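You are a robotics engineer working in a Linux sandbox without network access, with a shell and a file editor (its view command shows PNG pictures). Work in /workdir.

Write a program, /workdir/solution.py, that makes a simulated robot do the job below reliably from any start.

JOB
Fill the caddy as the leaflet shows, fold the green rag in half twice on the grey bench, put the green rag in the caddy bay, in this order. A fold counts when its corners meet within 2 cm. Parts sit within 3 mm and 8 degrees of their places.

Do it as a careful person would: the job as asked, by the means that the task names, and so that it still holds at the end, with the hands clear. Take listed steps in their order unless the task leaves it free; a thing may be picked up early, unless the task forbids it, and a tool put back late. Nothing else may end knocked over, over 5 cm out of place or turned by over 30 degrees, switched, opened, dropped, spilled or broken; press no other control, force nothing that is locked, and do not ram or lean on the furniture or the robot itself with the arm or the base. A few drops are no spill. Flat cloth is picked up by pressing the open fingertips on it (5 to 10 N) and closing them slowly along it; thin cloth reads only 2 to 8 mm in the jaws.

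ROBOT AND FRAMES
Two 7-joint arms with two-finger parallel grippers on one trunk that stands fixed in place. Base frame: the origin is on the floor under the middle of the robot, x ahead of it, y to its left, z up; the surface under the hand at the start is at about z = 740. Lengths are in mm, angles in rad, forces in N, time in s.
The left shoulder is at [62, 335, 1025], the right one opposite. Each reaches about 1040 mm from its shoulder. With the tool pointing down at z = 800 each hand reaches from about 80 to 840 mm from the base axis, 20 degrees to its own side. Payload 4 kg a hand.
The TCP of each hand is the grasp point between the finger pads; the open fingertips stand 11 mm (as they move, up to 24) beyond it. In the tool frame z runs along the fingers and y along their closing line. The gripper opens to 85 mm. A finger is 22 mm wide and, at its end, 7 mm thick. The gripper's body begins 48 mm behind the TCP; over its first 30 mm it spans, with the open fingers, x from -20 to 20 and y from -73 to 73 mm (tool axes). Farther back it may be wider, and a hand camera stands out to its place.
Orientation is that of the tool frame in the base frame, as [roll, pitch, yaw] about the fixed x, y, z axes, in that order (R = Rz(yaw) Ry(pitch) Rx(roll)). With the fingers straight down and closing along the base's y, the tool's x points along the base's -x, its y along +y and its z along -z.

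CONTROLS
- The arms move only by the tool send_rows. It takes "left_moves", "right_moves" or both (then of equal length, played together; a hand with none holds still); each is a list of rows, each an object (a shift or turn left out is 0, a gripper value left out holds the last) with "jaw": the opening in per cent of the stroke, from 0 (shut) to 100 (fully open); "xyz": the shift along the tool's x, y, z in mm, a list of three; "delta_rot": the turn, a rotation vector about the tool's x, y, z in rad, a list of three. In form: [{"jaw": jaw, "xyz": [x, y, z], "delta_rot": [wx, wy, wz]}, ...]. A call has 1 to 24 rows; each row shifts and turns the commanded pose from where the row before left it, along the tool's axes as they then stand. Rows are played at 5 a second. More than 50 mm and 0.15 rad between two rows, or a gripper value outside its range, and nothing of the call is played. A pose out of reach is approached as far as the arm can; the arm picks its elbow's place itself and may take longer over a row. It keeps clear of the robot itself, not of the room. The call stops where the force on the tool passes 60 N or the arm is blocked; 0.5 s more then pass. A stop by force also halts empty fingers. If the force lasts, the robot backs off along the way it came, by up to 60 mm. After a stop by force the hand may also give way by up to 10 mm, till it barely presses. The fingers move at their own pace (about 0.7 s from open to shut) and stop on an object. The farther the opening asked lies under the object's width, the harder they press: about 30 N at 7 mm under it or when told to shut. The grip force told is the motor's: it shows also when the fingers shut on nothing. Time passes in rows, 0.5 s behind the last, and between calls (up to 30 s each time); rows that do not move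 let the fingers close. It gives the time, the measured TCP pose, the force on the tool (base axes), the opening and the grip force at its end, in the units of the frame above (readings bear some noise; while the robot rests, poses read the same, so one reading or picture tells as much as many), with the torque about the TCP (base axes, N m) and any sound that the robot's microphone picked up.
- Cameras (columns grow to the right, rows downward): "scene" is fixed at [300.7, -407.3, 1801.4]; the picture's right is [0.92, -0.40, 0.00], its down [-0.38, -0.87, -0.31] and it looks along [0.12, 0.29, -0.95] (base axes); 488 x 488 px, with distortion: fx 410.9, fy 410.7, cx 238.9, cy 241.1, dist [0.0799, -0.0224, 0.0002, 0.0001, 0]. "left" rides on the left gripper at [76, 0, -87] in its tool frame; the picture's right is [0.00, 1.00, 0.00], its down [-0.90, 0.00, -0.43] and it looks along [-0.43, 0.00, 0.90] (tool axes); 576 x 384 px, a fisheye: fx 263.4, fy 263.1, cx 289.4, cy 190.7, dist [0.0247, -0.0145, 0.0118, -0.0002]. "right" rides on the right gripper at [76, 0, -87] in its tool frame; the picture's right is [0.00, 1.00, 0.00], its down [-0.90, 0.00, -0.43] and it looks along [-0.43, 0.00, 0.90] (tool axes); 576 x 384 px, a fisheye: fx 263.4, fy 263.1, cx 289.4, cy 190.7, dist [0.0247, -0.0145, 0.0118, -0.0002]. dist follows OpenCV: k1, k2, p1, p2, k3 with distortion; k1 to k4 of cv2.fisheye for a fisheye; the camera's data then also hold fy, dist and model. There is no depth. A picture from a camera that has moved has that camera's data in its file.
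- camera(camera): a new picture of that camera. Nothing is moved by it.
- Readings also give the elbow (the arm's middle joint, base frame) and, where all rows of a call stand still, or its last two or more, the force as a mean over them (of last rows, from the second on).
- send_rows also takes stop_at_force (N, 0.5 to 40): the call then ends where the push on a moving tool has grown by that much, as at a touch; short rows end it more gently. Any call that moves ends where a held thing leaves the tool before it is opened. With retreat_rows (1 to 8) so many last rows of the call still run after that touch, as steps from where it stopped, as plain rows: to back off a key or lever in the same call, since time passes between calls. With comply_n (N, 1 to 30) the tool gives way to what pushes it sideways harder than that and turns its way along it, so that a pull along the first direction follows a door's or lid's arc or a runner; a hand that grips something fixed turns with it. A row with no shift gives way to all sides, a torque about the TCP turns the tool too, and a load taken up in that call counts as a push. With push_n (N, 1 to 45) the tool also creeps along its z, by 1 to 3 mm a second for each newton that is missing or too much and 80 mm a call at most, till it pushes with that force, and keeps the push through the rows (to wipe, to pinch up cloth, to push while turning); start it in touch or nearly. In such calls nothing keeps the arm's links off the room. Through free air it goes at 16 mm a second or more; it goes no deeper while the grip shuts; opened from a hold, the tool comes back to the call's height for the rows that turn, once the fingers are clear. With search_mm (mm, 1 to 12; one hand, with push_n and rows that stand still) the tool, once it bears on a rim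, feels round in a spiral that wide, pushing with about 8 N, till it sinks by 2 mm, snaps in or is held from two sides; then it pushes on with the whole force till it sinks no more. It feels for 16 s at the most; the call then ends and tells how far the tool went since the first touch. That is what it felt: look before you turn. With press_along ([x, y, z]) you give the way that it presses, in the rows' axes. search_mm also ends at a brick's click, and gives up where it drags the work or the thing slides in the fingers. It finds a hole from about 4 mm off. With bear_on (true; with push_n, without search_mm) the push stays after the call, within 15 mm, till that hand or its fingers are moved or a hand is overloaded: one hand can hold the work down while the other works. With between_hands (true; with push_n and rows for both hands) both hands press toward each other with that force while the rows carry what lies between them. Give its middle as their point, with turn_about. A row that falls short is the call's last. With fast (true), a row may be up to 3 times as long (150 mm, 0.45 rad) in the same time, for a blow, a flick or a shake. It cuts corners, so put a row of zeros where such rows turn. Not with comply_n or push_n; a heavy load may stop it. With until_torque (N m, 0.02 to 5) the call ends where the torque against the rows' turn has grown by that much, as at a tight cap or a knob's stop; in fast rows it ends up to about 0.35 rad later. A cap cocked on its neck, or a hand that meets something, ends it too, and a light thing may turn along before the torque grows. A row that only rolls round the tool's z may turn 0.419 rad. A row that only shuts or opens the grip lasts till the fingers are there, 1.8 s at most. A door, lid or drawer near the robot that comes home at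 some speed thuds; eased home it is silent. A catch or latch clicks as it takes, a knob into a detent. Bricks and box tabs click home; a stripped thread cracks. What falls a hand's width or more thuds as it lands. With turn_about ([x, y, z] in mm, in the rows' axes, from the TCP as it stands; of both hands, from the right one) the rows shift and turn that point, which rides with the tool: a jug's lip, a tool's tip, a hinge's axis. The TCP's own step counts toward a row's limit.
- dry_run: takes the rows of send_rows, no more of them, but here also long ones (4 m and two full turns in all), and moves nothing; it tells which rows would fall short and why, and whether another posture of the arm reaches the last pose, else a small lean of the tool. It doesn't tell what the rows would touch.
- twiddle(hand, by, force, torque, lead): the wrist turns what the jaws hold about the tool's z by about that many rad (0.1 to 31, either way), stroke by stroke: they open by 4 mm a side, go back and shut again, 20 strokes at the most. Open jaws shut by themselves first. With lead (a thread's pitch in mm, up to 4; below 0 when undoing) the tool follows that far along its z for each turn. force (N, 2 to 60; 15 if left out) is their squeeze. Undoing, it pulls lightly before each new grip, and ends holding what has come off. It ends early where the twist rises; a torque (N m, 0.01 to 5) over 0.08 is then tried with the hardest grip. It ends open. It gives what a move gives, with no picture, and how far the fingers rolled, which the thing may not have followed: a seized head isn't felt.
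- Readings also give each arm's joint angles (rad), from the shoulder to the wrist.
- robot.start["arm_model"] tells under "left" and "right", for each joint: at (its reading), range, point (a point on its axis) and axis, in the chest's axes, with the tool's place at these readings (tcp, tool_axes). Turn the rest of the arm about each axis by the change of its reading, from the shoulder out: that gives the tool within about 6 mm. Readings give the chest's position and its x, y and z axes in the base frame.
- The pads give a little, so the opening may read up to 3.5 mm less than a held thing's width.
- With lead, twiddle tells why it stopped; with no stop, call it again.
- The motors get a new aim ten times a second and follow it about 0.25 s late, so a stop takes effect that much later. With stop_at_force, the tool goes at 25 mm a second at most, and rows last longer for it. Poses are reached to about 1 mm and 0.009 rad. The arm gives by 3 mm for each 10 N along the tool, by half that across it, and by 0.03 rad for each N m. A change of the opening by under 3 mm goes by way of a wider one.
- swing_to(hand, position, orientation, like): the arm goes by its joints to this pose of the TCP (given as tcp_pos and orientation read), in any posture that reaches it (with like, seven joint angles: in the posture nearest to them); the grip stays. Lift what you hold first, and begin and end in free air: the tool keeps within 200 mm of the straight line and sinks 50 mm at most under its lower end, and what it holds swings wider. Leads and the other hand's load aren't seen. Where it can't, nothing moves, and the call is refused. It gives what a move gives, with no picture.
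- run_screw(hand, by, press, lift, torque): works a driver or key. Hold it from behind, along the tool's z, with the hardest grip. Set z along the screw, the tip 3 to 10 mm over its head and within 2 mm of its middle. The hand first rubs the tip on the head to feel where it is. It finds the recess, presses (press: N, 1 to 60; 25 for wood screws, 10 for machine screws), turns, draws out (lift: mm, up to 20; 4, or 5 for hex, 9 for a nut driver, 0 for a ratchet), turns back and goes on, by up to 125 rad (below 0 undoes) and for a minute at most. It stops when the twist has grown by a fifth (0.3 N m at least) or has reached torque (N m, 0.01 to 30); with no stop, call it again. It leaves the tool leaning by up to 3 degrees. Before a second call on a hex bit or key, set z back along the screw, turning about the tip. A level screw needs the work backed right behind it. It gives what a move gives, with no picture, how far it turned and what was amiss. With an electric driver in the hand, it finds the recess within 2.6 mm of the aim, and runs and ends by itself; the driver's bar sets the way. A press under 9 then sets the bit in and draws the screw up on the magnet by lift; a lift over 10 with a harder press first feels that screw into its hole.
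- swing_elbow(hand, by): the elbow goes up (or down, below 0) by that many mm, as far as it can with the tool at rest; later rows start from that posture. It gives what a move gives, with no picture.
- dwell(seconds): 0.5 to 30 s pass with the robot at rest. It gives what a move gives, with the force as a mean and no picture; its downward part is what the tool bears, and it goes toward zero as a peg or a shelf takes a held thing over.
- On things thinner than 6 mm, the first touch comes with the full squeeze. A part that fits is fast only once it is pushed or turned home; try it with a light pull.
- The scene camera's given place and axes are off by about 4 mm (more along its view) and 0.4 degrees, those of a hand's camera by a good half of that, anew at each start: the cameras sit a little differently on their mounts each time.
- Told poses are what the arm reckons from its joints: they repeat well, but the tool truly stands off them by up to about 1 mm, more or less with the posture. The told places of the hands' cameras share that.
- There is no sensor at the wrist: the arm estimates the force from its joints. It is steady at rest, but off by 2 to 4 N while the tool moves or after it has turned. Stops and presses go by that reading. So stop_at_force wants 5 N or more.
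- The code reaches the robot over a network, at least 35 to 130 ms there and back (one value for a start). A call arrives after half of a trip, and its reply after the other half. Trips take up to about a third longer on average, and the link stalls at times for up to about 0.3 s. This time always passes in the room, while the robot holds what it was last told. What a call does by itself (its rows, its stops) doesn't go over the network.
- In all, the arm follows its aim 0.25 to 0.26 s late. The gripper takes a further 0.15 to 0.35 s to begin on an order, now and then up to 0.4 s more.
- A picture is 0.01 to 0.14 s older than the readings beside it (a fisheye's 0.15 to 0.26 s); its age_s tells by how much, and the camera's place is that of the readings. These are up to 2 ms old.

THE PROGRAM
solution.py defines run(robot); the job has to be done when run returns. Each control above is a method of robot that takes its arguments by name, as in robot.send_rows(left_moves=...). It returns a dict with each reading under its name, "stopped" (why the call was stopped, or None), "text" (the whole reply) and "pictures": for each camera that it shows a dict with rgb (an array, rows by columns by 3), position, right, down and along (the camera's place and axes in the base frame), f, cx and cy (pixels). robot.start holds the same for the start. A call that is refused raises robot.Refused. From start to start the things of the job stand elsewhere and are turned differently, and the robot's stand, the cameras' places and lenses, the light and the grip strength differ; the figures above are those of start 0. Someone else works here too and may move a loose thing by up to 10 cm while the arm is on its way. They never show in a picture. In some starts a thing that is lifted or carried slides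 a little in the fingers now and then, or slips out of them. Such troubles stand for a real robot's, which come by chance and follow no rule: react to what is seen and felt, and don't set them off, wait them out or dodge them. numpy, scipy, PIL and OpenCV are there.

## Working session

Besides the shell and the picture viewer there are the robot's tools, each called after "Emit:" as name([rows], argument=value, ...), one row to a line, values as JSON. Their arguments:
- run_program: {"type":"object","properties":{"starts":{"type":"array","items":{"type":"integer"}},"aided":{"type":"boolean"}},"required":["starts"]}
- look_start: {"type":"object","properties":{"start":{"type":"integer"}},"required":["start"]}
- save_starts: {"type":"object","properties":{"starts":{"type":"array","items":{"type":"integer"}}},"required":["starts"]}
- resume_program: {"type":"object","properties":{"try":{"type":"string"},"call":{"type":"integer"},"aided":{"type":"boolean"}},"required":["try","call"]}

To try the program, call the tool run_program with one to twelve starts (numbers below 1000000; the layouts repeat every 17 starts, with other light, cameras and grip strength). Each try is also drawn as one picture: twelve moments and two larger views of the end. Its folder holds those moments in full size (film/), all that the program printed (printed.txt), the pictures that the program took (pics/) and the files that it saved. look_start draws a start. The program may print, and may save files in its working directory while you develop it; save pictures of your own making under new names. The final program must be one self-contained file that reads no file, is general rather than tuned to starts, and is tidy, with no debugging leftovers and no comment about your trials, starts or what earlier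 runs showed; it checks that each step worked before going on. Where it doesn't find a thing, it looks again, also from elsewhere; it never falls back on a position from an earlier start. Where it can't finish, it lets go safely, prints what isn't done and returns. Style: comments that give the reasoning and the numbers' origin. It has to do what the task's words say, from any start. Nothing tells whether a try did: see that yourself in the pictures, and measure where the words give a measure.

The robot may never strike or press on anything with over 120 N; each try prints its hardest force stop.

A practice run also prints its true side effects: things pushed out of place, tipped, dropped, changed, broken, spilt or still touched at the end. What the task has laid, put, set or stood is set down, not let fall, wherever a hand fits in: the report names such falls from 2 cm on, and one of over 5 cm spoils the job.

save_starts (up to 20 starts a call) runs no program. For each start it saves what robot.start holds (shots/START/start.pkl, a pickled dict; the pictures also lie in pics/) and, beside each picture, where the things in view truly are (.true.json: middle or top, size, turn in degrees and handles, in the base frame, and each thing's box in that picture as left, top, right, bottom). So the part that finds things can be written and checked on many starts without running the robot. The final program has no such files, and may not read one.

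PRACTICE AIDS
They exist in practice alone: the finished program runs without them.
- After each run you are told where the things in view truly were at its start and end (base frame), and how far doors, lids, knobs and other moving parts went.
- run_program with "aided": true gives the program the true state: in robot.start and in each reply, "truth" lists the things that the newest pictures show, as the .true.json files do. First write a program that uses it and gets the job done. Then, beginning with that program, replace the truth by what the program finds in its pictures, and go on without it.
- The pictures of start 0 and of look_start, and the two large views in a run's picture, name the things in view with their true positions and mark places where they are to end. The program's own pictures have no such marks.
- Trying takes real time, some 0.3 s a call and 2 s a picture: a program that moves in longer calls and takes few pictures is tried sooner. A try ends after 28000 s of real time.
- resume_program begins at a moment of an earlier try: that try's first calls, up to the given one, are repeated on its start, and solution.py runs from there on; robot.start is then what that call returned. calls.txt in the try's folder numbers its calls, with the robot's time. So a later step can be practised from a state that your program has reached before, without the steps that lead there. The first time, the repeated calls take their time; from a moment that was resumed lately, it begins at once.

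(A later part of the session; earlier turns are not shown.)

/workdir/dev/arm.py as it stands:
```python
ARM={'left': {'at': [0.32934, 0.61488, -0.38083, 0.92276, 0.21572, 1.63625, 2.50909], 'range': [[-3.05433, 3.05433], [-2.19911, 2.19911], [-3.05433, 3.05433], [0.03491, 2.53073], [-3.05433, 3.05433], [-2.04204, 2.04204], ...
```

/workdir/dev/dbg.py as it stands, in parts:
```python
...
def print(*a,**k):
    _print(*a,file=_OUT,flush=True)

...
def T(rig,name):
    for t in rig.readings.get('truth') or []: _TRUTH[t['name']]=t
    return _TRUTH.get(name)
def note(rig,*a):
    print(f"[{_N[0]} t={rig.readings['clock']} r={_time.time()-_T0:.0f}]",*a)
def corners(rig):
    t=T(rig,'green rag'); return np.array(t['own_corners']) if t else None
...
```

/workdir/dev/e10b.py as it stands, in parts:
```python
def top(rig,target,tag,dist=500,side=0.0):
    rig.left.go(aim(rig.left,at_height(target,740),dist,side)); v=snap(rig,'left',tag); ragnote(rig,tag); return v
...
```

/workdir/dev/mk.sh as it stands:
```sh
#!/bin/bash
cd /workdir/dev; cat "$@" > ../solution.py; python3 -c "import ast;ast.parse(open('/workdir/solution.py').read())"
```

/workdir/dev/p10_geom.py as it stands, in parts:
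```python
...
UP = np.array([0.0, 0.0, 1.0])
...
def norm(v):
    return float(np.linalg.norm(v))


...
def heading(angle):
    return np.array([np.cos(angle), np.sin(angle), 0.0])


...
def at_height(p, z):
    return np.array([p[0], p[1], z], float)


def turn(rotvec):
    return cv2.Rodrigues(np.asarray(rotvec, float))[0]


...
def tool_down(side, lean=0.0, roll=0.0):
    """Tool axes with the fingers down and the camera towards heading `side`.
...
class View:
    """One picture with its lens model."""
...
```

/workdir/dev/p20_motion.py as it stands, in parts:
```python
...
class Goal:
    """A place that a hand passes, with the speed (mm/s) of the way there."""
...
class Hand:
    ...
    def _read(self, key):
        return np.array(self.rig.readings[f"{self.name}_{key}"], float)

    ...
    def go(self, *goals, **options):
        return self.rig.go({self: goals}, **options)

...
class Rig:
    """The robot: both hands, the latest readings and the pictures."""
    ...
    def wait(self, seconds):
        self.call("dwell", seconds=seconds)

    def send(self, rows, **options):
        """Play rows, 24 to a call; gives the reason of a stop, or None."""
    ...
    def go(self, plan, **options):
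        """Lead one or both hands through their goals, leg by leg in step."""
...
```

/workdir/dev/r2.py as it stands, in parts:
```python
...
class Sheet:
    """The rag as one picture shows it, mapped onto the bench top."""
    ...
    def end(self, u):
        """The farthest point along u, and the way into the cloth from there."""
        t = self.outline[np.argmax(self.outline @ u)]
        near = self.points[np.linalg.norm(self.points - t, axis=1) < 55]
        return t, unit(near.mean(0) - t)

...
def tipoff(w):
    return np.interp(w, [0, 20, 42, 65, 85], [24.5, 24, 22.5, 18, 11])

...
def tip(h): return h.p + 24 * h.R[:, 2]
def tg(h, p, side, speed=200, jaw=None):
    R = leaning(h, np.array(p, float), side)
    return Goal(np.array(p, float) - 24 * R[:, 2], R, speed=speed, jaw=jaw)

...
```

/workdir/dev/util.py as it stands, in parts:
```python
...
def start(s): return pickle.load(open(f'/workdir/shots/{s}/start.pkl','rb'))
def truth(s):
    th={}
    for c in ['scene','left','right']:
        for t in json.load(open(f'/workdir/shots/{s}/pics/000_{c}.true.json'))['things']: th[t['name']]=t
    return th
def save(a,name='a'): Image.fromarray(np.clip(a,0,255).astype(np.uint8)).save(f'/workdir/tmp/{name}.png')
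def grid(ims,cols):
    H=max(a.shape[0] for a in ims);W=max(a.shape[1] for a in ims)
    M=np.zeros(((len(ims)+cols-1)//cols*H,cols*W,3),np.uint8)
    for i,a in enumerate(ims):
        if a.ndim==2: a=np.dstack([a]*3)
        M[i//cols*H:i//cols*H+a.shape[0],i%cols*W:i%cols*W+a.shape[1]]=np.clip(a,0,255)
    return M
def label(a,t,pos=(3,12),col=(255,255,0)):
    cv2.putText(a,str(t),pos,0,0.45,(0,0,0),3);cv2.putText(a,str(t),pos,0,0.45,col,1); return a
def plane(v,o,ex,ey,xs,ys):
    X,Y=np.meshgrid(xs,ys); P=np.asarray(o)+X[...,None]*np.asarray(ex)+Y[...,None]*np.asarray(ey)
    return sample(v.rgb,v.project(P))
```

```bash
cd /workdir; cut -c1-260 runs/018_start15/out.txt
```

```text
[2 t=223.9 r=19] closed L [535.  212.1 766.5] 2.7 R [ 450.2 -200.2 1059.4] 25.7 ([[483, 72, 741], [478, 77, 749], [469, 342, 741], [476, 344, 742]], 0.44, 785.0)
[3 t=224.9 r=22] lifted L [534.9 211.9 793.6] 2.7 R [ 450.3 -200.1 1059.3] 25.7 ([[483, 77, 741], [479, 81, 748], [470, 339, 741], [478, 342, 742]], 0.43, 810.0)
[6 t=231.2 r=40] A 1 max 42 rel [[4, -6], [-11, -13], [-11, 4], [19, 16]] z [750, 761, 759, 748] -> max 49 rel [[-1, -13], [-15, -6], [-16, 8], [31, 11]] z [741, 741, 741, 741] 2.7
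[9 t=238.7 r=63] B 1 max 50 rel [[8, -7], [-15, -11], [-18, -2], [24, 20]] z [746, 759, 757, 755] -> max 52 rel [[5, -14], [-18, -2], [-20, 8], [32, 8]] z [741, 741, 744, 741] 3.2
[12 t=247.1 r=87] C 1 max 48 rel [[9, -8], [-15, -9], [-17, -2], [24, 19]] z [746, 759, 757, 755] -> max 53 rel [[5, -14], [-17, -4], [-21, 10], [32, 8]] z [741, 741, 743, 741] 2.7
[15 t=253.8 r=108] D 1 max 47 rel [[10, -9], [-16, -8], [-18, -1], [24, 17]] z [744, 758, 756, 754] -> max 54 rel [[3, -16], [-21, -2], [-14, 8], [32, 10]] z [742, 741, 743, 741] 2.7
[18 t=261.3 r=129] E 1 max 46 rel [[8, -9], [-16, -7], [-16, -1], [23, 17]] z [744, 757, 756, 754] -> max 53 rel [[4, -17], [-20, -5], [-16, 13], [32, 10]] z [744, 741, 743, 741] 2.7
[21 t=271.3 r=157] F 1 max 47 rel [[8, -10], [-15, -8], [-16, 0], [24, 18]] z [746, 759, 757, 756] -> max 55 rel [[4, -16], [-20, -2], [-18, 8], [33, 10]] z [746, 741, 744, 741] 2.7
[24 t=277.5 r=174] A -1 max 47 rel [[10, -10], [-16, -7], [-18, -1], [24, 18]] z [745, 758, 756, 756] -> max 60 rel [[13, 4], [-13, -9], [-29, 7], [30, -2]] z [741, 741, 741, 753] 2.7
[27 t=285.8 r=195] B -1 max 63 rel [[7, -7], [-20, -11], [-23, -2], [35, 20]] z [746, 766, 759, 757] -> max 64 rel [[7, 10], [-16, -14], [-28, 6], [36, -2]] z [741, 741, 741, 749] 2.7
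[30 t=293.4 r=215] C -1 max 73 rel [[8, 2], [-16, -14], [-32, 10], [40, 1]] z [744, 760, 761, 753] -> max 73 rel [[2, 11], [-8, -7], [-34, -2], [39, -1]] z [741, 741, 741, 761] 2.7
[33 t=300.1 r=234] D -1 max 73 rel [[0, -3], [-14, -10], [-30, 12], [42, 2]] z [745, 760, 761, 754] -> max 68 rel [[1, 9], [-11, -9], [-29, -3], [39, 2]] z [741, 741, 741, 759] 2.7
[36 t=307.6 r=254] E -1 max 75 rel [[0, -2], [-13, -10], [-30, 12], [44, 0]] z [744, 759, 760, 751] -> max 69 rel [[3, 9], [-7, -8], [-33, -5], [36, 3]] z [741, 741, 741, 759] 2.7
[39 t=317.4 r=280] F -1 max 72 rel [[-2, -4], [-13, -8], [-29, 10], [43, 2]] z [745, 759, 759, 753] -> max 67 rel [[-2, 7], [-10, -8], [-28, -3], [40, 3]] z [741, 741, 741, 758] 2.7
```

```bash
cd /workdir; sed -n '84,88p' runs/017_start15/calls.txt;  sed -n '84,88p' runs/018_start15/calls.txt; for r in 017 018; do head -2 runs/${r}_start15/log.jsonl | python3 -c "
import sys,json
for l in sys.stdin:
    d=json.loads(l); print({k:v for k,v in d.items() if not k.startswith(('right','truth','chest'))})"; done; cat runs/018_start15/printed.txt | head
```

```text
84 215.2 s send_rows
85 217.8 s send_rows
86 227.5 s send_rows
87 229.0 s send_rows
88 231.1 s send_rows
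84 215.2 s send_rows
85 217.8 s send_rows
86 223.9 s send_rows
87 224.9 s send_rows
88 227.0 s send_rows
{'stopped': None, 'clock': 217.8, 'left_tcp_pos': [534.4, 212.0, 766.1], 'left_orientation': [3.14, 0.005, -0.002], 'left_force': [-1.9, -0.6, 1.0], 'left_ft_torque': [0.17, -0.42, 0.12], 'left_gripper_width': 48.5, 'left_finger_force': 0.0, 'left_joint angles': [0.283, 0.78, 0.07, 1.698, -0.084, 0.668, -0.168], 'left_elbow': [346.0, 253.1, 1322.8], "left joints allow a turn about the tool's z of": [4.189, -3.665], 'n': 1, 'control': 'send_rows', 'real': 104.7, 'args': {}}
{'stopped': None, 'clock': 227.5, 'left_tcp_pos': [535.4, 212.0, 766.6], 'left_orientation': [-3.14, -0.002, -0.003], 'left_force': [-0.3, 0.8, 6.0], 'left_mean force': [-0.75, 0.68, 5.96], 'left_ft_torque': [-0.02, -0.12, 0.09], 'left_gripper_width': 6.0, 'left_finger_force': 7.7, 'left_joint angles': [0.288, 0.778, 0.072, 1.7, -0.08, 0.663, -0.169], 'left_elbow': [345.3, 251.0, 1324.0], "left joints allow a turn about the tool's z of": [4.189, -3.665], 'n': 2, 'control': 'send_rows', 'real': 130.1, 'args': {'push_n': 6}}
{'stopped': None, 'clock': 217.8, 'left_tcp_pos': [533.9, 212.2, 766.0], 'left_orientation': [3.14, 0.003, -0.002], 'left_force': [-2.1, -0.4, 0.8], 'left_ft_torque': [0.12, -0.47, 0.11], 'left_gripper_width': 48.5, 'left_finger_force': 0.0, 'left_joint angles': [0.283, 0.78, 0.068, 1.7, -0.082, 0.667, -0.166], 'left_elbow': [346.0, 253.1, 1322.8], "left joints allow a turn about the tool's z of": [4.189, -3.665], 'n': 1, 'control': 'send_rows', 'real': 3.8, 'args': {}}
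{'stopped': None, 'clock': 223.9, 'left_tcp_pos': [535.0, 212.1, 766.5], 'left_orientation': [3.137, 0.002, 0.002], 'left_force': [-0.9, -0.6, 5.9], 'left_mean force': [-1.24, 0.01, 5.9], 'left_ft_torque': [0.04, -0.17, 0.06], 'left_gripper_width': 2.7, 'left_finger_force': 28.9, 'left_joint angles': [0.281, 0.78, 0.068, 1.7, -0.086, 0.665, -0.166], 'left_elbow': [346.3, 253.0, 1324.0], "left joints allow a turn about the tool's z of": [4.189, -3.665], 'n': 2, 'control': 'send_rows', 'real': 19.2, 'args': {'push_n': 6}}
```

```bash
cd /workdir; cat > dev/e11.py <<'E'
def run(robot):
    robot.start.setdefault('arm_model',ARM)
    rig=Rig(robot); L,R=rig.left,rig.right
    R0=tool_down(0)
    def trial(p,w,push,n):
        tcp=np.array([p[0],p[1],745.])+UP*tipoff(w)
        L.go(Goal(at_height(L.p,max(L.p[2],800)),jaw=w),Goal(tcp+UP*25,R0),Goal(tcp+UP*1,R0,speed=80))
        t0=rig.readings['clock']
        rig.send({L:[{'jaw':100*w/85}]*3+[{'jaw':100*j/85} for j in list(np.linspace(w,0,n+1)[1:])+[0,0]]},push_n=push)
        w0=L.width; t1=rig.readings['clock']; z=L.p[2]
        L.go(Goal(L.p+UP*8,speed=80)); w1=L.width; c1=corners(rig)
        L.go(Goal(L.p-UP*7,speed=80))
        rig.send({L:[{'jaw':0}]*2+[{'jaw':100*j/85} for j in list(np.linspace(0,w+6,9)[1:])+[w+6]]},push_n=push)
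        L.go(Goal(L.p+UP*30))
        note(rig,p,w,push,n,'dt %.1f z %.1f'%(t1-t0,z),'W',w0,w1,c1[:,1].astype(int),corners(rig)[:,:2].astype(int).tolist(),T(rig,'green rag')['top_z'])
    try:
        for push,w,n,x,y in [(10,48,8,535,212),(15,48,8,535,212),(20,48,8,535,212),(10,48,16,535,212),(10,48,3,535,212),(10,60,10,535,212),(10,36,8,535,212),(3,48,8,535,212),(6,48,8,560,212),(6,48,8,585,212),(10,48,8,522,212)]:
            trial((x,y),w,push,n)
    except Trouble as e: note(rig,'TROUBLE',e)
E
dev/mk.sh p10_geom.py p20_motion.py dbg.py arm.py r2.py e10b.py e11.py
```

```text
(no output)
```

Emit:
resume_program(try="016_start15", call=84, aided=true)

```text
start 15: the program ran to its end; ended at 400 s after 66 calls; force stops 0; side effects: none; picture: runs/019_start15/film.png
truly, at the start (base frame, mm): paint caddy middle [530.0, -130.0, 757.0], turned 178.0 degrees; orange dropper bottle middle [611.0, -354.0, 779.0], turned 115.0 degrees; brown dropper bottle middle [606.0, -607.0, 779.0], turned 170.0 degrees; grey dropper bottle middle [417.0, -558.0, 779.0], turned 130.0 degrees; yellow pigment jar middle [669.0, -472.0, 761.0], turned -139.0 degrees; white rinsing cup middle [393.0, -398.0, 768.0], turned 77.0 degrees; red stippling brush middle [510.0, -435.0, 818.0], turned -90.0 degrees; green rag middle [539.0, 184.0, 759.0], its own corners [[556.0, 240.0, 746.0], [454.0, 213.0, 743.0], [617.0, 201.0, 762.0], [638.0, 213.0, 741.0]], 25% lying open; grey bench top [775.0, -70.0, 740.0], turned -90.0 degrees; caddy bay top [468.0, -128.0, 746.0], turned 178.0 degrees; bottle board middle [515.0, -435.0, 753.0], turned -90.0 degrees; paint caddy leaflet middle [853.0, -194.0, 873.0], turned -90.0 degrees
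truly, at the end (base frame, mm): paint caddy middle [530.0, -130.0, 757.0], turned 178.0 degrees; orange dropper bottle middle [611.0, -354.0, 779.0], turned 115.0 degrees; brown dropper bottle middle [606.0, -607.0, 779.0], turned 170.0 degrees; grey dropper bottle middle [417.0, -558.0, 779.0], turned 130.0 degrees; yellow pigment jar middle [669.0, -472.0, 761.0], turned -139.0 degrees; white rinsing cup middle [393.0, -398.0, 768.0], turned 77.0 degrees; red stippling brush middle [510.0, -435.0, 818.0], turned -90.0 degrees; green rag middle [561.0, 211.0, 746.0], its own corners [[561.0, 59.0, 741.0], [551.0, 69.0, 747.0], [455.0, 286.0, 741.0], [484.0, 334.0, 749.0]], 44% lying open; grey bench top [775.0, -70.0, 740.0], turned -90.0 degrees; caddy bay top [468.0, -128.0, 746.0], turned 178.0 degrees; bottle board middle [515.0, -435.0, 753.0], turned -90.0 degrees
```

```bash
cd /workdir; cut -c1-260 runs/019_start15/out.txt
```

```text
[6 t=235.6 r=45] (535, 212) 48 10 8 dt 9.9 z 766.4 W 6.0 3.2 [ 73  76 340 346] [[474, 65], [470, 67], [460, 347], [470, 354]] 759.0
   [call 12] STOP stopped in row 1 (left hand): the held thing left the tool; the commanded pose is now the measured one
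[12 t=248.4 r=72] (535, 212) 48 15 8 dt 5.3 z 766.3 W 3.6 3.6 [ 77  77 341 345] [[508, 62], [507, 62], [473, 349], [482, 352]] 780.0
   [call 18] STOP stopped in row 1 (left hand): the held thing left the tool; the commanded pose is now the measured one
[18 t=265.3 r=117] (535, 212) 48 20 8 dt 9.4 z 766.5 W 5.3 4.4 [ 76  76 339 342] [[519, 67], [518, 67], [492, 347], [503, 349]] 790.0
[24 t=282.2 r=153] (535, 212) 48 10 16 dt 9.8 z 766.8 W 4.4 4.1 [ 89  89 332 337] [[510, 68], [510, 68], [488, 351], [500, 357]] 784.0
[30 t=295.3 r=180] (535, 212) 48 10 3 dt 5.3 z 766.4 W 3.2 3.2 [ 91  92 330 336] [[511, 65], [510, 65], [476, 347], [489, 356]] 780.0
[36 t=311.1 r=213] (535, 212) 60 10 10 dt 7.6 z 766.6 W 3.2 3.2 [ 94  97 324 336] [[502, 63], [501, 66], [468, 344], [481, 358]] 769.0
[42 t=328.4 r=242] (535, 212) 36 10 8 dt 9.9 z 766.7 W 3.2 2.0 [ 67  79 338 353] [[500, 63], [493, 74], [463, 340], [479, 357]] 761.0
[48 t=350.2 r=278] (535, 212) 48 3 8 dt 9.5 z 767.1 W 4.8 2.4 [ 69  88 336 352] [[515, 62], [506, 80], [468, 338], [484, 354]] 775.0
[54 t=368.8 r=327] (560, 212) 48 6 8 dt 9.9 z 767.1 W 6.0 3.6 [ 77  94 329 342] [[522, 61], [515, 78], [471, 337], [489, 353]] 778.0
[60 t=386.5 r=367] (585, 212) 48 6 8 dt 8.6 z 767.0 W 5.6 3.6 [ 68  84 333 345] [[510, 57], [504, 74], [471, 336], [489, 352]] 764.0
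[66 t=399.7 r=392] (522, 212) 48 10 8 dt 4.5 z 769.2 W 7.1 3.2 [ 79  92 274 330] [[561, 59], [551, 69], [455, 286], [484, 334]] 784.0
```

```bash
cd /workdir; cat > dev/e11.py <<'E'
def spread4(rig):
    c=corners(rig); d=np.linalg.norm(c[:,None,:2]-c[None,:,:2],axis=2)
    return f"max {d.max():.0f} rel {(c-c.mean(0))[:,:2].round().astype(int).tolist()} z {c[:,2].astype(int).tolist()}"
def run(robot):
    robot.start.setdefault('arm_model',ARM)
    rig=Rig(robot); L,R=rig.left,rig.right
    R0=tool_down(0); s=0
    x,w,push,n=VAR
    p=np.array([x,212,740.])
    tcp=p+UP*(5+tipoff(w))
    L.go(Goal(tcp+UP*60,R0,jaw=w),Goal(tcp+UP*14,R0),Goal(tcp+UP*1,R0,speed=80))
    rig.send({L:[{'jaw':100*w/85}]*3},push_n=push)
    js=list(np.linspace(w,0,n+1)[1:])+[0,0]
    t0=rig.readings['clock']
    rig.send({L:[{'jaw':100*j/85} for j in js]},push_n=push)
    note(rig,VAR,'dt',round(rig.readings['clock']-t0,1),'W',L.width,L._read('finger_force'),corners(rig)[:,:2].astype(int).tolist(),T(rig,'green rag')['top_z'])
    L.go(tg(L,at_height(p,900),s,100)); rig.wait(1); note(rig,'W',L.width,spread4(rig))
    o=p-Y*60
    L.go(*[tg(L,o+Y*d+UP*z,s,v) for d,z,v in [(-10,155,200),(0,140,120),(30,118,120),(80,118,120),(215,12,120)]]); note(rig,spread4(rig))
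E
cat > dev/var.sh <<'E'
cd /workdir/dev; echo "VAR=$1" > var.py; shift; ./mk.sh p10_geom.py p20_motion.py dbg.py arm.py var.py "$@"
E
chmod +x dev/var.sh; dev/var.sh "(535,48,9,20)" r2.py e10b.py e11.py
```

```text
(no output)
```

Emit:
resume_program(try="016_start15", call=84, aided=true)

```text
start 15: the program ran to its end; ended at 233 s after 6 calls; force stops 0; side effects: paint rag is still touched; picture: runs/020_start15/film.png
truly, at the start (base frame, mm): paint caddy middle [530.0, -130.0, 757.0], turned 178.0 degrees; orange dropper bottle middle [611.0, -354.0, 779.0], turned 115.0 degrees; brown dropper bottle middle [606.0, -607.0, 779.0], turned 170.0 degrees; grey dropper bottle middle [417.0, -558.0, 779.0], turned 130.0 degrees; yellow pigment jar middle [669.0, -472.0, 761.0], turned -139.0 degrees; white rinsing cup middle [393.0, -398.0, 768.0], turned 77.0 degrees; red stippling brush middle [510.0, -435.0, 818.0], turned -90.0 degrees; green rag middle [539.0, 184.0, 759.0], its own corners [[556.0, 240.0, 746.0], [454.0, 213.0, 743.0], [617.0, 201.0, 762.0], [638.0, 213.0, 741.0]], 25% lying open; grey bench top [775.0, -70.0, 740.0], turned -90.0 degrees; caddy bay top [468.0, -128.0, 746.0], turned 178.0 degrees; bottle board middle [515.0, -435.0, 753.0], turned -90.0 degrees; paint caddy leaflet middle [853.0, -194.0, 873.0], turned -90.0 degrees
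truly, at the end (base frame, mm): paint caddy middle [530.0, -130.0, 757.0], turned 178.0 degrees; orange dropper bottle middle [611.0, -354.0, 779.0], turned 115.0 degrees; brown dropper bottle middle [606.0, -607.0, 779.0], turned 170.0 degrees; grey dropper bottle middle [417.0, -558.0, 779.0], turned 130.0 degrees; yellow pigment jar middle [669.0, -472.0, 761.0], turned -139.0 degrees; white rinsing cup middle [393.0, -398.0, 768.0], turned 77.0 degrees; red stippling brush middle [510.0, -435.0, 818.0], turned -90.0 degrees; green rag middle [528.0, 311.0, 747.0], its own corners [[460.0, 239.0, 742.0], [462.0, 237.0, 748.0], [450.0, 257.0, 745.0], [466.0, 244.0, 741.0]], 24% lying open; grey bench top [775.0, -70.0, 740.0], turned -90.0 degrees; caddy bay top [468.0, -128.0, 746.0], turned 178.0 degrees; bottle board middle [515.0, -435.0, 753.0], turned -90.0 degrees; orange t-shirt middle [972.0, 428.0, 784.0], its own corners (two of the hem, then the upper outer ends) [[878.0, 420.0, 743.0], [982.0, 447.0, 742.0], [891.0, 299.0, 752.0], [903.0, 488.0, 741.0]], the middle of its top edge [1082.0, 396.0, 745.0], 12% lying open
```

```bash
cd /workdir; dev/var.sh "(535,75,7,16)" r2.py e10b.py e11.py
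```

```text
(no output)
```

Emit:
resume_program(try="016_start15", call=84, aided=true)

```text
start 15: the program ran to its end; ended at 231 s after 6 calls; force stops 0; side effects: paint rag is still touched; picture: runs/021_start15/film.png
truly, at the start (base frame, mm): paint caddy middle [530.0, -130.0, 757.0], turned 178.0 degrees; orange dropper bottle middle [611.0, -354.0, 779.0], turned 115.0 degrees; brown dropper bottle middle [606.0, -607.0, 779.0], turned 170.0 degrees; grey dropper bottle middle [417.0, -558.0, 779.0], turned 130.0 degrees; yellow pigment jar middle [669.0, -472.0, 761.0], turned -139.0 degrees; white rinsing cup middle [393.0, -398.0, 768.0], turned 77.0 degrees; red stippling brush middle [510.0, -435.0, 818.0], turned -90.0 degrees; green rag middle [539.0, 184.0, 759.0], its own corners [[556.0, 240.0, 746.0], [454.0, 213.0, 743.0], [617.0, 201.0, 762.0], [638.0, 213.0, 741.0]], 25% lying open; grey bench top [775.0, -70.0, 740.0], turned -90.0 degrees; caddy bay top [468.0, -128.0, 746.0], turned 178.0 degrees; bottle board middle [515.0, -435.0, 753.0], turned -90.0 degrees; paint caddy leaflet middle [853.0, -194.0, 873.0], turned -90.0 degrees
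truly, at the end (base frame, mm): paint caddy middle [530.0, -130.0, 757.0], turned 178.0 degrees; orange dropper bottle middle [611.0, -354.0, 779.0], turned 115.0 degrees; brown dropper bottle middle [606.0, -607.0, 779.0], turned 170.0 degrees; grey dropper bottle middle [417.0, -558.0, 779.0], turned 130.0 degrees; yellow pigment jar middle [669.0, -472.0, 761.0], turned -139.0 degrees; white rinsing cup middle [393.0, -398.0, 768.0], turned 77.0 degrees; red stippling brush middle [510.0, -435.0, 818.0], turned -90.0 degrees; green rag middle [532.0, 328.0, 751.0], its own corners [[472.0, 254.0, 741.0], [471.0, 253.0, 747.0], [461.0, 279.0, 745.0], [498.0, 280.0, 741.0]], 22% lying open; grey bench top [775.0, -70.0, 740.0], turned -90.0 degrees; caddy bay top [468.0, -128.0, 746.0], turned 178.0 degrees; bottle board middle [515.0, -435.0, 753.0], turned -90.0 degrees; orange t-shirt middle [972.0, 428.0, 784.0], its own corners (two of the hem, then the upper outer ends) [[878.0, 420.0, 743.0], [982.0, 447.0, 742.0], [891.0, 299.0, 752.0], [903.0, 488.0, 741.0]], the middle of its top edge [1082.0, 396.0, 745.0], 12% lying open
```

```bash
cd /workdir; dev/var.sh "(515,48,7,12)" r2.py e10b.py e11.py
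```

```text
(no output)
```

Emit:
resume_program(try="016_start15", call=84, aided=true)

```text
start 15: the program ran to its end; ended at 235 s after 6 calls; force stops 0; side effects: paint rag is still touched; picture: runs/022_start15/film.png
truly, at the start (base frame, mm): paint caddy middle [530.0, -130.0, 757.0], turned 178.0 degrees; orange dropper bottle middle [611.0, -354.0, 779.0], turned 115.0 degrees; brown dropper bottle middle [606.0, -607.0, 779.0], turned 170.0 degrees; grey dropper bottle middle [417.0, -558.0, 779.0], turned 130.0 degrees; yellow pigment jar middle [669.0, -472.0, 761.0], turned -139.0 degrees; white rinsing cup middle [393.0, -398.0, 768.0], turned 77.0 degrees; red stippling brush middle [510.0, -435.0, 818.0], turned -90.0 degrees; green rag middle [539.0, 184.0, 759.0], its own corners [[556.0, 240.0, 746.0], [454.0, 213.0, 743.0], [617.0, 201.0, 762.0], [638.0, 213.0, 741.0]], 25% lying open; grey bench top [775.0, -70.0, 740.0], turned -90.0 degrees; caddy bay top [468.0, -128.0, 746.0], turned 178.0 degrees; bottle board middle [515.0, -435.0, 753.0], turned -90.0 degrees; paint caddy leaflet middle [853.0, -194.0, 873.0], turned -90.0 degrees
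truly, at the end (base frame, mm): paint caddy middle [530.0, -130.0, 757.0], turned 178.0 degrees; orange dropper bottle middle [611.0, -354.0, 779.0], turned 115.0 degrees; brown dropper bottle middle [606.0, -607.0, 779.0], turned 170.0 degrees; grey dropper bottle middle [417.0, -558.0, 779.0], turned 130.0 degrees; yellow pigment jar middle [669.0, -472.0, 761.0], turned -139.0 degrees; white rinsing cup middle [393.0, -398.0, 768.0], turned 77.0 degrees; red stippling brush middle [510.0, -435.0, 818.0], turned -90.0 degrees; green rag middle [533.0, 315.0, 748.0], its own corners [[475.0, 233.0, 741.0], [470.0, 237.0, 745.0], [453.0, 270.0, 744.0], [495.0, 236.0, 741.0]], 26% lying open; grey bench top [775.0, -70.0, 740.0], turned -90.0 degrees; caddy bay top [468.0, -128.0, 746.0], turned 178.0 degrees; bottle board middle [515.0, -435.0, 753.0], turned -90.0 degrees
```

```bash
cd /workdir; cut -c1-200 runs/02[012]_start15/out.txt
```

```text
[3 t=224.3 r=18] (535, 48, 9, 20) dt 5.6 W 4.4 28.8 [[468, 81], [464, 84], [460, 339], [467, 335]] 767.0
[5 t=228.7 r=28] W 4.4 max 19 rel [[0, 0], [1, -7], [-8, -1], [8, 9]] z [762, 768, 770, 766]
[6 t=232.5 r=38] max 23 rel [[0, -5], [2, -7], [-10, 13], [6, 0]] z [742, 748, 745, 741]
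[3 t=223.1 r=13] (535, 75, 7, 16) dt 4.4 W 4.4 8.3 [[469, 98], [465, 100], [459, 324], [466, 320]] 781.0
[5 t=227.5 r=25] W 4.4 max 28 rel [[2, -6], [2, -14], [-8, 8], [4, 14]] z [779, 783, 783, 785]
[6 t=231.3 r=35] max 38 rel [[-4, -12], [-4, -14], [-14, 12], [22, 14]] z [741, 747, 745, 741]
[3 t=227.7 r=25] (515, 48, 7, 12) dt 9.0 W 3.2 12.2 [[474, 79], [470, 82], [464, 338], [474, 343]] 793.0
[5 t=231.4 r=33] W 3.2 max 42 rel [[0, -16], [-4, -18], [-18, 18], [21, 16]] z [760, 770, 771, 756]
[6 t=235.1 r=42] max 54 rel [[2, -12], [-3, -8], [-20, 26], [22, -8]] z [741, 745, 744, 741]
```

```bash
cd /workdir; tail -7 runs/020_start15/calls.txt; cat > dev/e12.py <<'E'
def spread4(rig):
    c=corners(rig); d=np.linalg.norm(c[:,None,:2]-c[None,:,:2],axis=2)
    return f"max {d.max():.0f} x {(c-c.mean(0))[:,0].round().astype(int).tolist()} y {(c-c.mean(0))[:,1].round().astype(int).tolist()} z {c[:,2].astype(int).tolist()}"
def run(robot):
    robot.start.setdefault('arm_model',ARM)
    rig=Rig(robot); L,R=rig.left,rig.right
    def g(p,roll,v):
        Rr=turn(np.cross(UP,Y)*roll)@tool_down(0); return Goal(p-24*Rr[:,2],Rr,speed=v)
    V={'B':[(0,140,0,120),(30,118,0,120),(80,118,0,120),(215,12,0,120)],
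       'Br':[(0,140,0,120),(30,118,0.1,120),(80,118,0.3,120),(215,16,0.85,120),(245,14,0.85,100)],
       'A':[(0,140,0,120),(165,12,0,120)],
       'Ar':[(0,140,0.2,120),(165,16,0.85,120),(200,14,0.85,100)],
       'Dr':[(-40,150,0.3,240),(60,115,0.5,240),(220,16,0.85,240),(245,14,0.85,100)],
       'Hi':[(0,140,0.2,120),(110,60,0.6,120),(220,50,0.7,120),(260,14,0.85,100)]}
    for sg in (1,-1):
      for k,path in V.items():
        o=np.array([535,260-sg*135,740.])
        L.go(g(at_height(tip(L),900),0,150),g(at_height(o+sg*Y*(path[0][0]-10),895),0,200)); rig.wait(1); a=spread4(rig)
        L.go(*[g(o+sg*Y*d+UP*z,sg*r,v) for d,z,r,v in path]); note(rig,k,sg,a,'->',spread4(rig),L.width)
E
dev/var.sh 0 r2.py e10b.py e12.py
```

```text
84 215.2 s send_rows
85 217.6 s send_rows
86 218.7 s send_rows
87 224.3 s send_rows
88 227.2 s send_rows
89 228.7 s dwell
90 232.5 s send_rows
```

Emit:
resume_program(try="020_start15", call=88, aided=true)

```text
start 15: the program ran to its end; ended at 323 s after 36 calls; force stops 0; side effects: paint rag is still touched; picture: runs/023_start15/film.png
truly, at the start (base frame, mm): paint caddy middle [530.0, -130.0, 757.0], turned 178.0 degrees; orange dropper bottle middle [611.0, -354.0, 779.0], turned 115.0 degrees; brown dropper bottle middle [606.0, -607.0, 779.0], turned 170.0 degrees; grey dropper bottle middle [417.0, -558.0, 779.0], turned 130.0 degrees; yellow pigment jar middle [669.0, -472.0, 761.0], turned -139.0 degrees; white rinsing cup middle [393.0, -398.0, 768.0], turned 77.0 degrees; red stippling brush middle [510.0, -435.0, 818.0], turned -90.0 degrees; green rag middle [539.0, 184.0, 759.0], its own corners [[556.0, 240.0, 746.0], [454.0, 213.0, 743.0], [617.0, 201.0, 762.0], [638.0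, 213.0, 741.0]], 25% lying open; grey bench top [775.0, -70.0, 740.0], turned -90.0 degrees; caddy bay top [468.0, -128.0, 746.0], turned 178.0 degrees; bottle board middle [515.0, -435.0, 753.0], turned -90.0 degrees; paint caddy leaflet middle [853.0, -194.0, 873.0], turned -90.0 degrees
truly, at the end (base frame, mm): paint caddy middle [530.0, -130.0, 757.0], turned 178.0 degrees; orange dropper bottle middle [611.0, -354.0, 779.0], turned 115.0 degrees; brown dropper bottle middle [606.0, -607.0, 779.0], turned 170.0 degrees; grey dropper bottle middle [417.0, -558.0, 779.0], turned 130.0 degrees; yellow pigment jar middle [669.0, -472.0, 761.0], turned -139.0 degrees; white rinsing cup middle [393.0, -398.0, 768.0], turned 77.0 degrees; red stippling brush middle [510.0, -435.0, 818.0], turned -90.0 degrees; green rag middle [534.0, 196.0, 746.0], its own corners [[469.0, 271.0, 741.0], [468.0, 261.0, 741.0], [458.0, 264.0, 742.0], [482.0, 274.0, 748.0]], 27% lying open; grey bench top [775.0, -70.0, 740.0], turned -90.0 degrees; caddy bay top [468.0, -128.0, 746.0], turned 178.0 degrees; bottle board middle [515.0, -435.0, 753.0], turned -90.0 degrees; paint caddy leaflet middle [853.0, -194.0, 873.0], turned -90.0 degrees
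```

```bash
cd /workdir; cut -c1-220 runs/023_start15/out.txt
```

```text
[3 t=233.4 r=41] B 1 max 19 x [0, 0, -8, 8] y [0, -8, -2, 9] z [761, 766, 769, 765] -> max 23 x [1, 3, -9, 6] y [-6, -7, 13, 0] z [742, 748, 744, 741] 4.4
[6 t=243.0 r=71] Br 1 max 15 x [0, 2, -8, 6] y [0, -7, 0, 6] z [762, 767, 769, 763] -> max 18 x [0, 4, -8, 4] y [-4, -4, 10, -2] z [743, 748, 744, 741] 4.4
[9 t=250.5 r=91] A 1 max 21 x [-1, 3, -10, 7] y [-2, -10, 7, 5] z [761, 765, 770, 763] -> max 30 x [0, 2, -10, 8] y [-6, -10, 18, -2] z [743, 745, 744, 741] 4.4
[12 t=257.9 r=111] Ar 1 max 19 x [0, 2, -9, 6] y [-1, -10, 6, 6] z [760, 764, 768, 761] -> max 23 x [-1, 3, -9, 6] y [-3, -6, 13, -5] z [743, 745, 744, 741] 4.1
[15 t=266.2 r=133] Dr 1 max 19 x [0, 3, -8, 5] y [-1, -10, 5, 5] z [761, 765, 769, 763] -> max 18 x [0, 4, -7, 4] y [-4, -4, 10, -2] z [742, 749, 743, 741] 3.6
[18 t=275.1 r=155] Hi 1 max 19 x [0, 3, -8, 6] y [-2, -10, 6, 6] z [760, 764, 768, 762] -> max 20 x [-1, 3, -7, 4] y [-2, -6, 11, -3] z [743, 746, 743, 741] 3.6
[21 t=282.3 r=172] B -1 max 21 x [0, 3, -9, 6] y [-3, -10, 7, 7] z [758, 762, 766, 758] -> max 18 x [1, -1, -4, 4] y [0, -10, 4, 6] z [741, 741, 743, 743] 4.1
[24 t=290.4 r=191] Br -1 max 19 x [0, 2, -10, 8] y [-2, -8, 4, 6] z [755, 759, 764, 755] -> max 15 x [0, 0, -7, 6] y [2, -6, -2, 6] z [743, 741, 746, 749] 3.6
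[27 t=298.0 r=209] A -1 max 18 x [0, 2, -10, 8] y [-2, -10, 4, 8] z [757, 763, 767, 757] -> max 17 x [-3, 0, -6, 8] y [-2, -9, 4, 6] z [742, 741, 744, 746] 3.6
[30 t=305.5 r=227] Ar -1 max 20 x [-2, 2, -10, 10] y [-2, -8, 5, 6] z [754, 759, 763, 753] -> max 18 x [-1, 2, -8, 8] y [2, -5, -2, 6] z [743, 741, 746, 748] 3.2
[33 t=313.7 r=248] Dr -1 max 22 x [0, 3, -12, 10] y [-4, -10, 6, 7] z [755, 762, 766, 755] -> max 25 x [0, -2, -11, 12] y [6, -8, -4, 6] z [742, 741, 742, 748] 3.2
[36 t=322.6 r=271] Hi -1 max 26 x [0, 1, -14, 12] y [-4, -9, 6, 6] z [752, 762, 766, 752] -> max 26 x [0, -1, -11, 13] y [4, -6, -4, 6] z [741, 741, 742, 748] 2.7
```

```bash
cd /workdir; tail -3 runs/017_start15/calls.txt; cat > dev/e13.py <<'E'
def spread4(rig):
    c=corners(rig); d=np.linalg.norm(c[:,None,:2]-c[None,:,:2],axis=2)
    return f"max {d.max():.0f} x {(c-c.mean(0))[:,0].round().astype(int).tolist()} y {(c-c.mean(0))[:,1].round().astype(int).tolist()} z {c[:,2].astype(int).tolist()} at {c.mean(0)[:2].round()} top {T(rig,'green rag')['top_z']}"
def run(robot):
    robot.start.setdefault('arm_model',ARM)
    rig=Rig(robot); L,R=rig.left,rig.right
    def g(p,roll,v,jaw=None):
        Rr=turn(np.cross(UP,Y)*roll)@tool_down(0); return Goal(p-24*Rr[:,2],Rr,speed=v,jaw=jaw)
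    sg=1
    for rep,(depth,push) in enumerate([(30,5),(30,5),(38,5),(24,5)]):
        v=top(rig,[535,270],f'v{rep}',350); sh=Sheet(v); e=sh.end(sg*Y)[0]
        ys=sh.outline[np.abs(sh.outline[:,0]-sh.middle[0])<25,1]; edge=ys.max() if sg>0 else ys.min()
        note(rig,'flat',spread4(rig),edge)
        w=depth+14; c=np.array([sh.middle[0],edge+sg*(w/2-depth),745.])
        roll=sg*7/w
        L.go(g(c+UP*70,roll,200,w),g(c+UP*14,roll,150),g(c+UP*2,roll,50))
        rig.send({L:[{'jaw':100*w/85}]*3},push_n=push)
        n=12; sh_=(L.R.T@(-sg*Y*w/2/n)).tolist()
        rig.send({L:[{'jaw':100*j/85,'xyz':sh_ if k>0 else [0,0,0]} for k,j in enumerate(list(np.linspace(w,0,n+1)[1:])+[0])]+[{}]},push_n=push)
        note(rig,'closed',L.width,spread4(rig))
        t=tip(L); L.go(g(at_height(t-sg*Y*50,850),0,100),g(at_height(t-sg*Y*60,900),0,100)); rig.wait(1); note(rig,'hang',L.width,spread4(rig))
        sg=-sg; o=np.array([535,260-sg*135,740.])
        L.go(g(at_height(o-sg*Y*10,895),0,200)); rig.wait(0.5)
        hang=147-depth+6
        L.go(*[g(o+sg*Y*d+UP*z,sg*r,v) for d,z,r,v in [(0,hang+10,0,120),(30,hang-12,0.1,120),(70,hang-12,0.3,120),(200,16,0.85,120),(220,14,0.85,100)]]); note(rig,'laid',L.width,spread4(rig))
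        t=tip(L); L.go(g(t+UP*8,sg*.85,60,20),g(t+UP*14+sg*Y*45,sg*.85,80),g(t+UP*100+sg*Y*45,0,200))
    top(rig,[535,270],f'v9',350); note(rig,'flat',spread4(rig))
E
dev/var.sh 0 r2.py e10b.py e13.py
```

```text
95 244.2 s send_rows
96 245.6 s send_rows
97 245.7 s camera
```

Emit:
resume_program(try="017_start15", call=96, aided=true)

```text
start 15: the program ran to its end; ended at 337 s after 46 calls; force stops 0; side effects: none; picture: runs/024_start15/film.png
truly, at the start (base frame, mm): paint caddy middle [530.0, -130.0, 757.0], turned 178.0 degrees; orange dropper bottle middle [611.0, -354.0, 779.0], turned 115.0 degrees; brown dropper bottle middle [606.0, -607.0, 779.0], turned 170.0 degrees; grey dropper bottle middle [417.0, -558.0, 779.0], turned 130.0 degrees; yellow pigment jar middle [669.0, -472.0, 761.0], turned -139.0 degrees; white rinsing cup middle [393.0, -398.0, 768.0], turned 77.0 degrees; red stippling brush middle [510.0, -435.0, 818.0], turned -90.0 degrees; green rag middle [539.0, 184.0, 759.0], its own corners [[556.0, 240.0, 746.0], [454.0, 213.0, 743.0], [617.0, 201.0, 762.0], [638.0, 213.0, 741.0]], 25% lying open; grey bench top [775.0, -70.0, 740.0], turned -90.0 degrees; caddy bay top [468.0, -128.0, 746.0], turned 178.0 degrees; bottle board middle [515.0, -435.0, 753.0], turned -90.0 degrees; paint caddy leaflet middle [853.0, -194.0, 873.0], turned -90.0 degrees
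truly, at the end (base frame, mm): paint caddy middle [530.0, -130.0, 757.0], turned 178.0 degrees; orange dropper bottle middle [611.0, -354.0, 779.0], turned 115.0 degrees; brown dropper bottle middle [606.0, -607.0, 779.0], turned 170.0 degrees; grey dropper bottle middle [417.0, -558.0, 779.0], turned 130.0 degrees; yellow pigment jar middle [669.0, -472.0, 761.0], turned -139.0 degrees; white rinsing cup middle [393.0, -398.0, 768.0], turned 77.0 degrees; red stippling brush middle [510.0, -435.0, 818.0], turned -90.0 degrees; green rag middle [534.0, 288.0, 745.0], its own corners [[459.0, 219.0, 743.0], [467.0, 216.0, 743.0], [457.0, 231.0, 744.0], [473.0, 218.0, 741.0]], 27% lying open; grey bench top [775.0, -70.0, 740.0], turned -90.0 degrees; caddy bay top [468.0, -128.0, 746.0], turned 178.0 degrees; bottle board middle [515.0, -435.0, 753.0], turned -90.0 degrees
```

```bash
cd /workdir; grep -v '] v[0-9]' runs/024_start15/out.txt | cut -c1-220; python3 - <<'E'
import sys; sys.path.insert(0,'dev')
from util import *
ims=[]
for f in sorted(glob.glob('runs/024_start15/v*.pkl')):
    p,t=pickle.load(open(f,'rb')); v=View(p); c=[x for x in t if x['name']=='green rag'][0]['centre']
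    ims.append(plane(v,[c[0],c[1],744],[0,-1,0],[-1,0,0],np.arange(-110,110,1),np.arange(-110,110,1)))
save(grid(ims,5),'m')
E
```

```text
[2 t=246.4 r=54] flat max 25 x [0, 0, -9, 9] y [-6, -2, 12, -5] z [743, 747, 745, 741] at [460. 228.] top 771.0 377.0
[5 t=253.7 r=67] closed 4.8 max 25 x [0, 1, -9, 9] y [-6, -2, 12, -4] z [743, 747, 744, 741] at [458. 222.] top 768.0
[7 t=257.6 r=78] hang 4.4 max 17 x [-2, 0, -6, 8] y [1, -9, 3, 6] z [767, 771, 770, 765] at [462. 288.] top 917.0
[10 t=263.8 r=97] laid 4.1 max 13 x [2, 0, -6, 5] y [2, -8, 0, 4] z [741, 741, 743, 745] at [468. 302.] top 771.0
[13 t=268.2 r=103] flat max 13 x [2, 0, -6, 5] y [2, -8, 0, 4] z [741, 741, 743, 745] at [468. 302.] top 761.0 158.0
[16 t=275.4 r=116] closed 4.8 max 13 x [2, 0, -6, 4] y [3, -7, 0, 5] z [741, 741, 743, 745] at [466. 311.] top 768.0
[18 t=279.7 r=127] hang 4.4 max 19 x [-3, 1, -8, 10] y [0, -10, 2, 8] z [766, 769, 772, 766] at [472. 254.] top 917.0
[21 t=286.6 r=149] laid 4.4 max 19 x [-3, 3, -7, 8] y [-2, -5, 9, -3] z [743, 743, 744, 741] at [466. 218.] top 767.0
[24 t=291.7 r=155] flat max 18 x [-3, 3, -7, 7] y [-2, -5, 9, -3] z [743, 743, 744, 741] at [466. 219.] top 766.0 365.9459623368198
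[27 t=299.0 r=167] closed 6.0 max 20 x [-3, 3, -8, 8] y [-2, -5, 10, -2] z [743, 743, 744, 741] at [468. 205.] top 767.0
[29 t=302.9 r=176] hang 4.8 max 17 x [-2, 2, -8, 8] y [2, -10, 2, 6] z [768, 771, 773, 766] at [470. 273.] top 918.0
[32 t=309.2 r=198] laid 4.4 max 14 x [-1, 1, -6, 6] y [0, -8, 2, 6] z [743, 741, 743, 745] at [471. 302.] top 775.0
[35 t=314.4 r=205] flat max 14 x [-1, 1, -5, 6] y [1, -8, 1, 5] z [743, 741, 744, 746] at [470. 286.] top 761.0 139.39951419562772
[38 t=322.5 r=222] closed 5.3 max 13 x [-1, 1, -5, 6] y [1, -7, 0, 5] z [743, 741, 744, 746] at [468. 289.] top 766.0
[40 t=326.6 r=234] hang 4.8 max 18 x [-4, 0, -6, 10] y [0, -10, 2, 6] z [767, 771, 773, 766] at [470. 218.] top 918.0
[43 t=332.4 r=252] laid 4.4 max 20 x [-4, 3, -7, 9] y [-2, -5, 10, -2] z [743, 743, 744, 741] at [464. 219.] top 767.0
[46 t=336.8 r=258] flat max 21 x [-5, 3, -7, 9] y [-2, -5, 10, -3] z [743, 743, 744, 741] at [464. 221.] top 766.0
```

View /workdir/tmp/m.png

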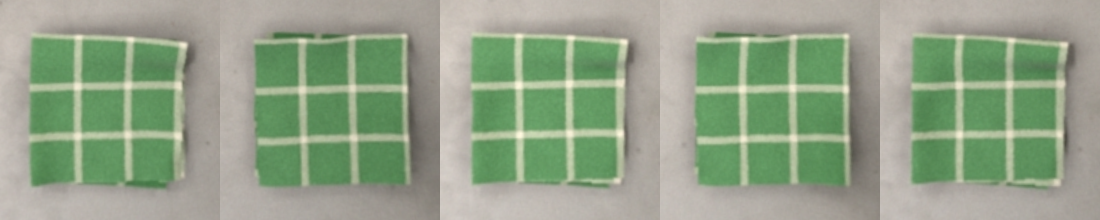

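```bash
cd /workdir; cat > dev/layouts.py <<'E'
import sys; sys.path.insert(0,'/workdir/dev')
from util import *
import re
ims=[]; LAY={}
for s in range(17):
    t=truth(s)
    for f in glob.glob(f'/workdir/runs/*_start{s}/log.jsonl'):
        for l in open(f):
            for x in json.loads(l).get('truth') or []:
                if x['name'] not in t: t[x['name']]=x
    LAY[s]=t
    im=np.full((230,300,3),255,np.uint8); k=5
    px=lambda p:(int((650-p[1])/k),int((1150-p[0])/k))
    for n,o in t.items():
        c=o.get('centre',o.get('top'))
        if 'size' in o and 'yaw' in o:
            a=np.radians(o['yaw']); e=heading(a)*o['size'][0]/2; f=heading(a+np.pi/2)*o['size'][1]/2
            pts=np.array([px(np.array(c)+i*e+j*f) for i,j in((1,1),(1,-1),(-1,-1),(-1,1))])
            cv2.polylines(im,[pts],True,(0,0,0) if 'bench' in n else (200,100,0) if 'caddy' in n else (0,0,255))
        elif 'corners' in o: cv2.polylines(im,[np.array([px(p) for p in o['corners']])],True,(0,160,0) if 'green' in n else (255,0,0))
    for y in(335,-335): cv2.circle(im,px((62,y)),3,(0,0,0),-1)
    cv2.circle(im,px((62,-335)),705//k,(180,180,180)); cv2.circle(im,px((62,335)),345//k,(180,180,180))
    ims.append(label(im,s))
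pickle.dump(LAY,open('/workdir/tmp/lay.pkl','wb'))
save(grid(ims,5),'m')
for s,t in LAY.items():
    b=t.get('grey bench'); l=t.get('paint caddy leaflet'); c=t['paint caddy']
    if b: F=b['top'][0]-415; print(s,'F',F,'y1',b['top'][1]+620,b['yaw'],'caddy',c['centre'][0]-F,c['centre'][1]-b['top'][1],c['yaw'],'leaf',l and (l['centre'][0]-F,l['centre'][1]-b['top'][1],l['yaw']),[ (n,o['centre'][0]-F,o['centre'][1]-b['top'][1]) for n,o in t.items() if 'centre' in o and not any(k in n for k in('caddy','bottle','jar','cup','brush','green'))])
E
python3 dev/layouts.py
```

```text
0 F 310.0 y1 600.0 -90.0 caddy 182.0 -61.0 -95.0 leaf (501.0, -122.0, -83.0) [('orange t-shirt', 612.0, 498.0), ('rusty roadside barrier', 345.0, 833.0), ('orange pigment tin', 465.0, 863.0)]
1 F 360.0 y1 550.0 -90.0 caddy 193.0 -15.0 72.0 leaf (513.0, -117.0, -80.0) [('orange t-shirt', 612.0, 498.0), ('rusty roadside barrier', 345.0, 833.0), ('orange pigment tin', 465.0, 862.0)]
2 F 360.0 y1 550.0 -90.0 caddy 192.0 98.0 104.0 leaf (510.0, -100.0, -71.0) [('orange t-shirt', 612.0, 498.0), ('rusty roadside barrier', 345.0, 833.0), ('orange pigment tin', 465.0, 862.0)]
3 F 260.0 y1 450.0 -90.0 caddy 178.0 -48.0 102.0 leaf (502.0, -84.0, -90.0) [('orange t-shirt', 612.0, 498.0), ('rusty roadside barrier', 345.0, 833.0), ('orange pigment tin', 465.0, 863.0)]
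4 F 210.0 y1 600.0 -90.0 caddy 204.0 -13.0 79.0 leaf (491.0, -99.0, -96.0) [('orange t-shirt', 612.0, 498.0)]
6 F 360.0 y1 550.0 -90.0 caddy 191.0 -48.0 -97.0 leaf (487.0, -115.0, -100.0) [('orange t-shirt', 612.0, 498.0), ('rusty roadside barrier', 345.0, 833.0), ('orange pigment tin', 465.0, 863.0)]
7 F 310.0 y1 500.0 -90.0 caddy 193.0 -41.0 74.0 leaf (508.0, -98.0, -100.0) [('orange t-shirt', 612.0, 498.0), ('rusty roadside barrier', 345.0, 833.0), ('orange pigment tin', 465.0, 863.0), ('mailer leaflet', 731.0, 848.0)]
8 F 360.0 y1 500.0 -90.0 caddy 165.0 -34.0 66.0 leaf (492.0, -116.0, -95.0) [('orange t-shirt', 612.0, 498.0), ('rusty roadside barrier', 345.0, 833.0), ('orange pigment tin', 465.0, 863.0)]
9 F 310.0 y1 500.0 -90.0 caddy 177.0 -39.0 96.0 leaf (429.0, -97.0, -86.0) [('orange t-shirt', 612.0, 498.0), ('rusty roadside barrier', 345.0, 833.0), ('orange pigment tin', 465.0, 863.0)]
10 F 260.0 y1 400.0 -90.0 caddy 209.0 5.0 -79.0 leaf (502.0, -111.0, -86.0) []
11 F 360.0 y1 500.0 -90.0 caddy 175.0 23.0 -99.0 leaf None []
12 F 310.0 y1 550.0 -90.0 caddy 179.0 -24.0 72.0 leaf (469.0, -87.0, -92.0) []
13 F 210.0 y1 550.0 -90.0 caddy 176.0 -63.0 111.0 leaf (500.0, -109.0, -76.0) [('orange t-shirt', 612.0, 498.0), ('rusty roadside barrier', 345.0, 833.0), ('orange pigment tin', 465.0, 862.0)]
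14 F 360.0 y1 450.0 -90.0 caddy 152.0 -25.0 -91.0 leaf None []
15 F 360.0 y1 550.0 -90.0 caddy 170.0 -60.0 178.0 leaf (493.0, -124.0, -90.0) [('orange t-shirt', 612.0, 498.0), ('rusty roadside barrier', 345.0, 833.0), ('orange pigment tin', 465.0, 863.0)]
16 F 360.0 y1 500.0 -90.0 caddy 187.0 -39.0 -97.0 leaf (493.0, -89.0, -107.0) []
```

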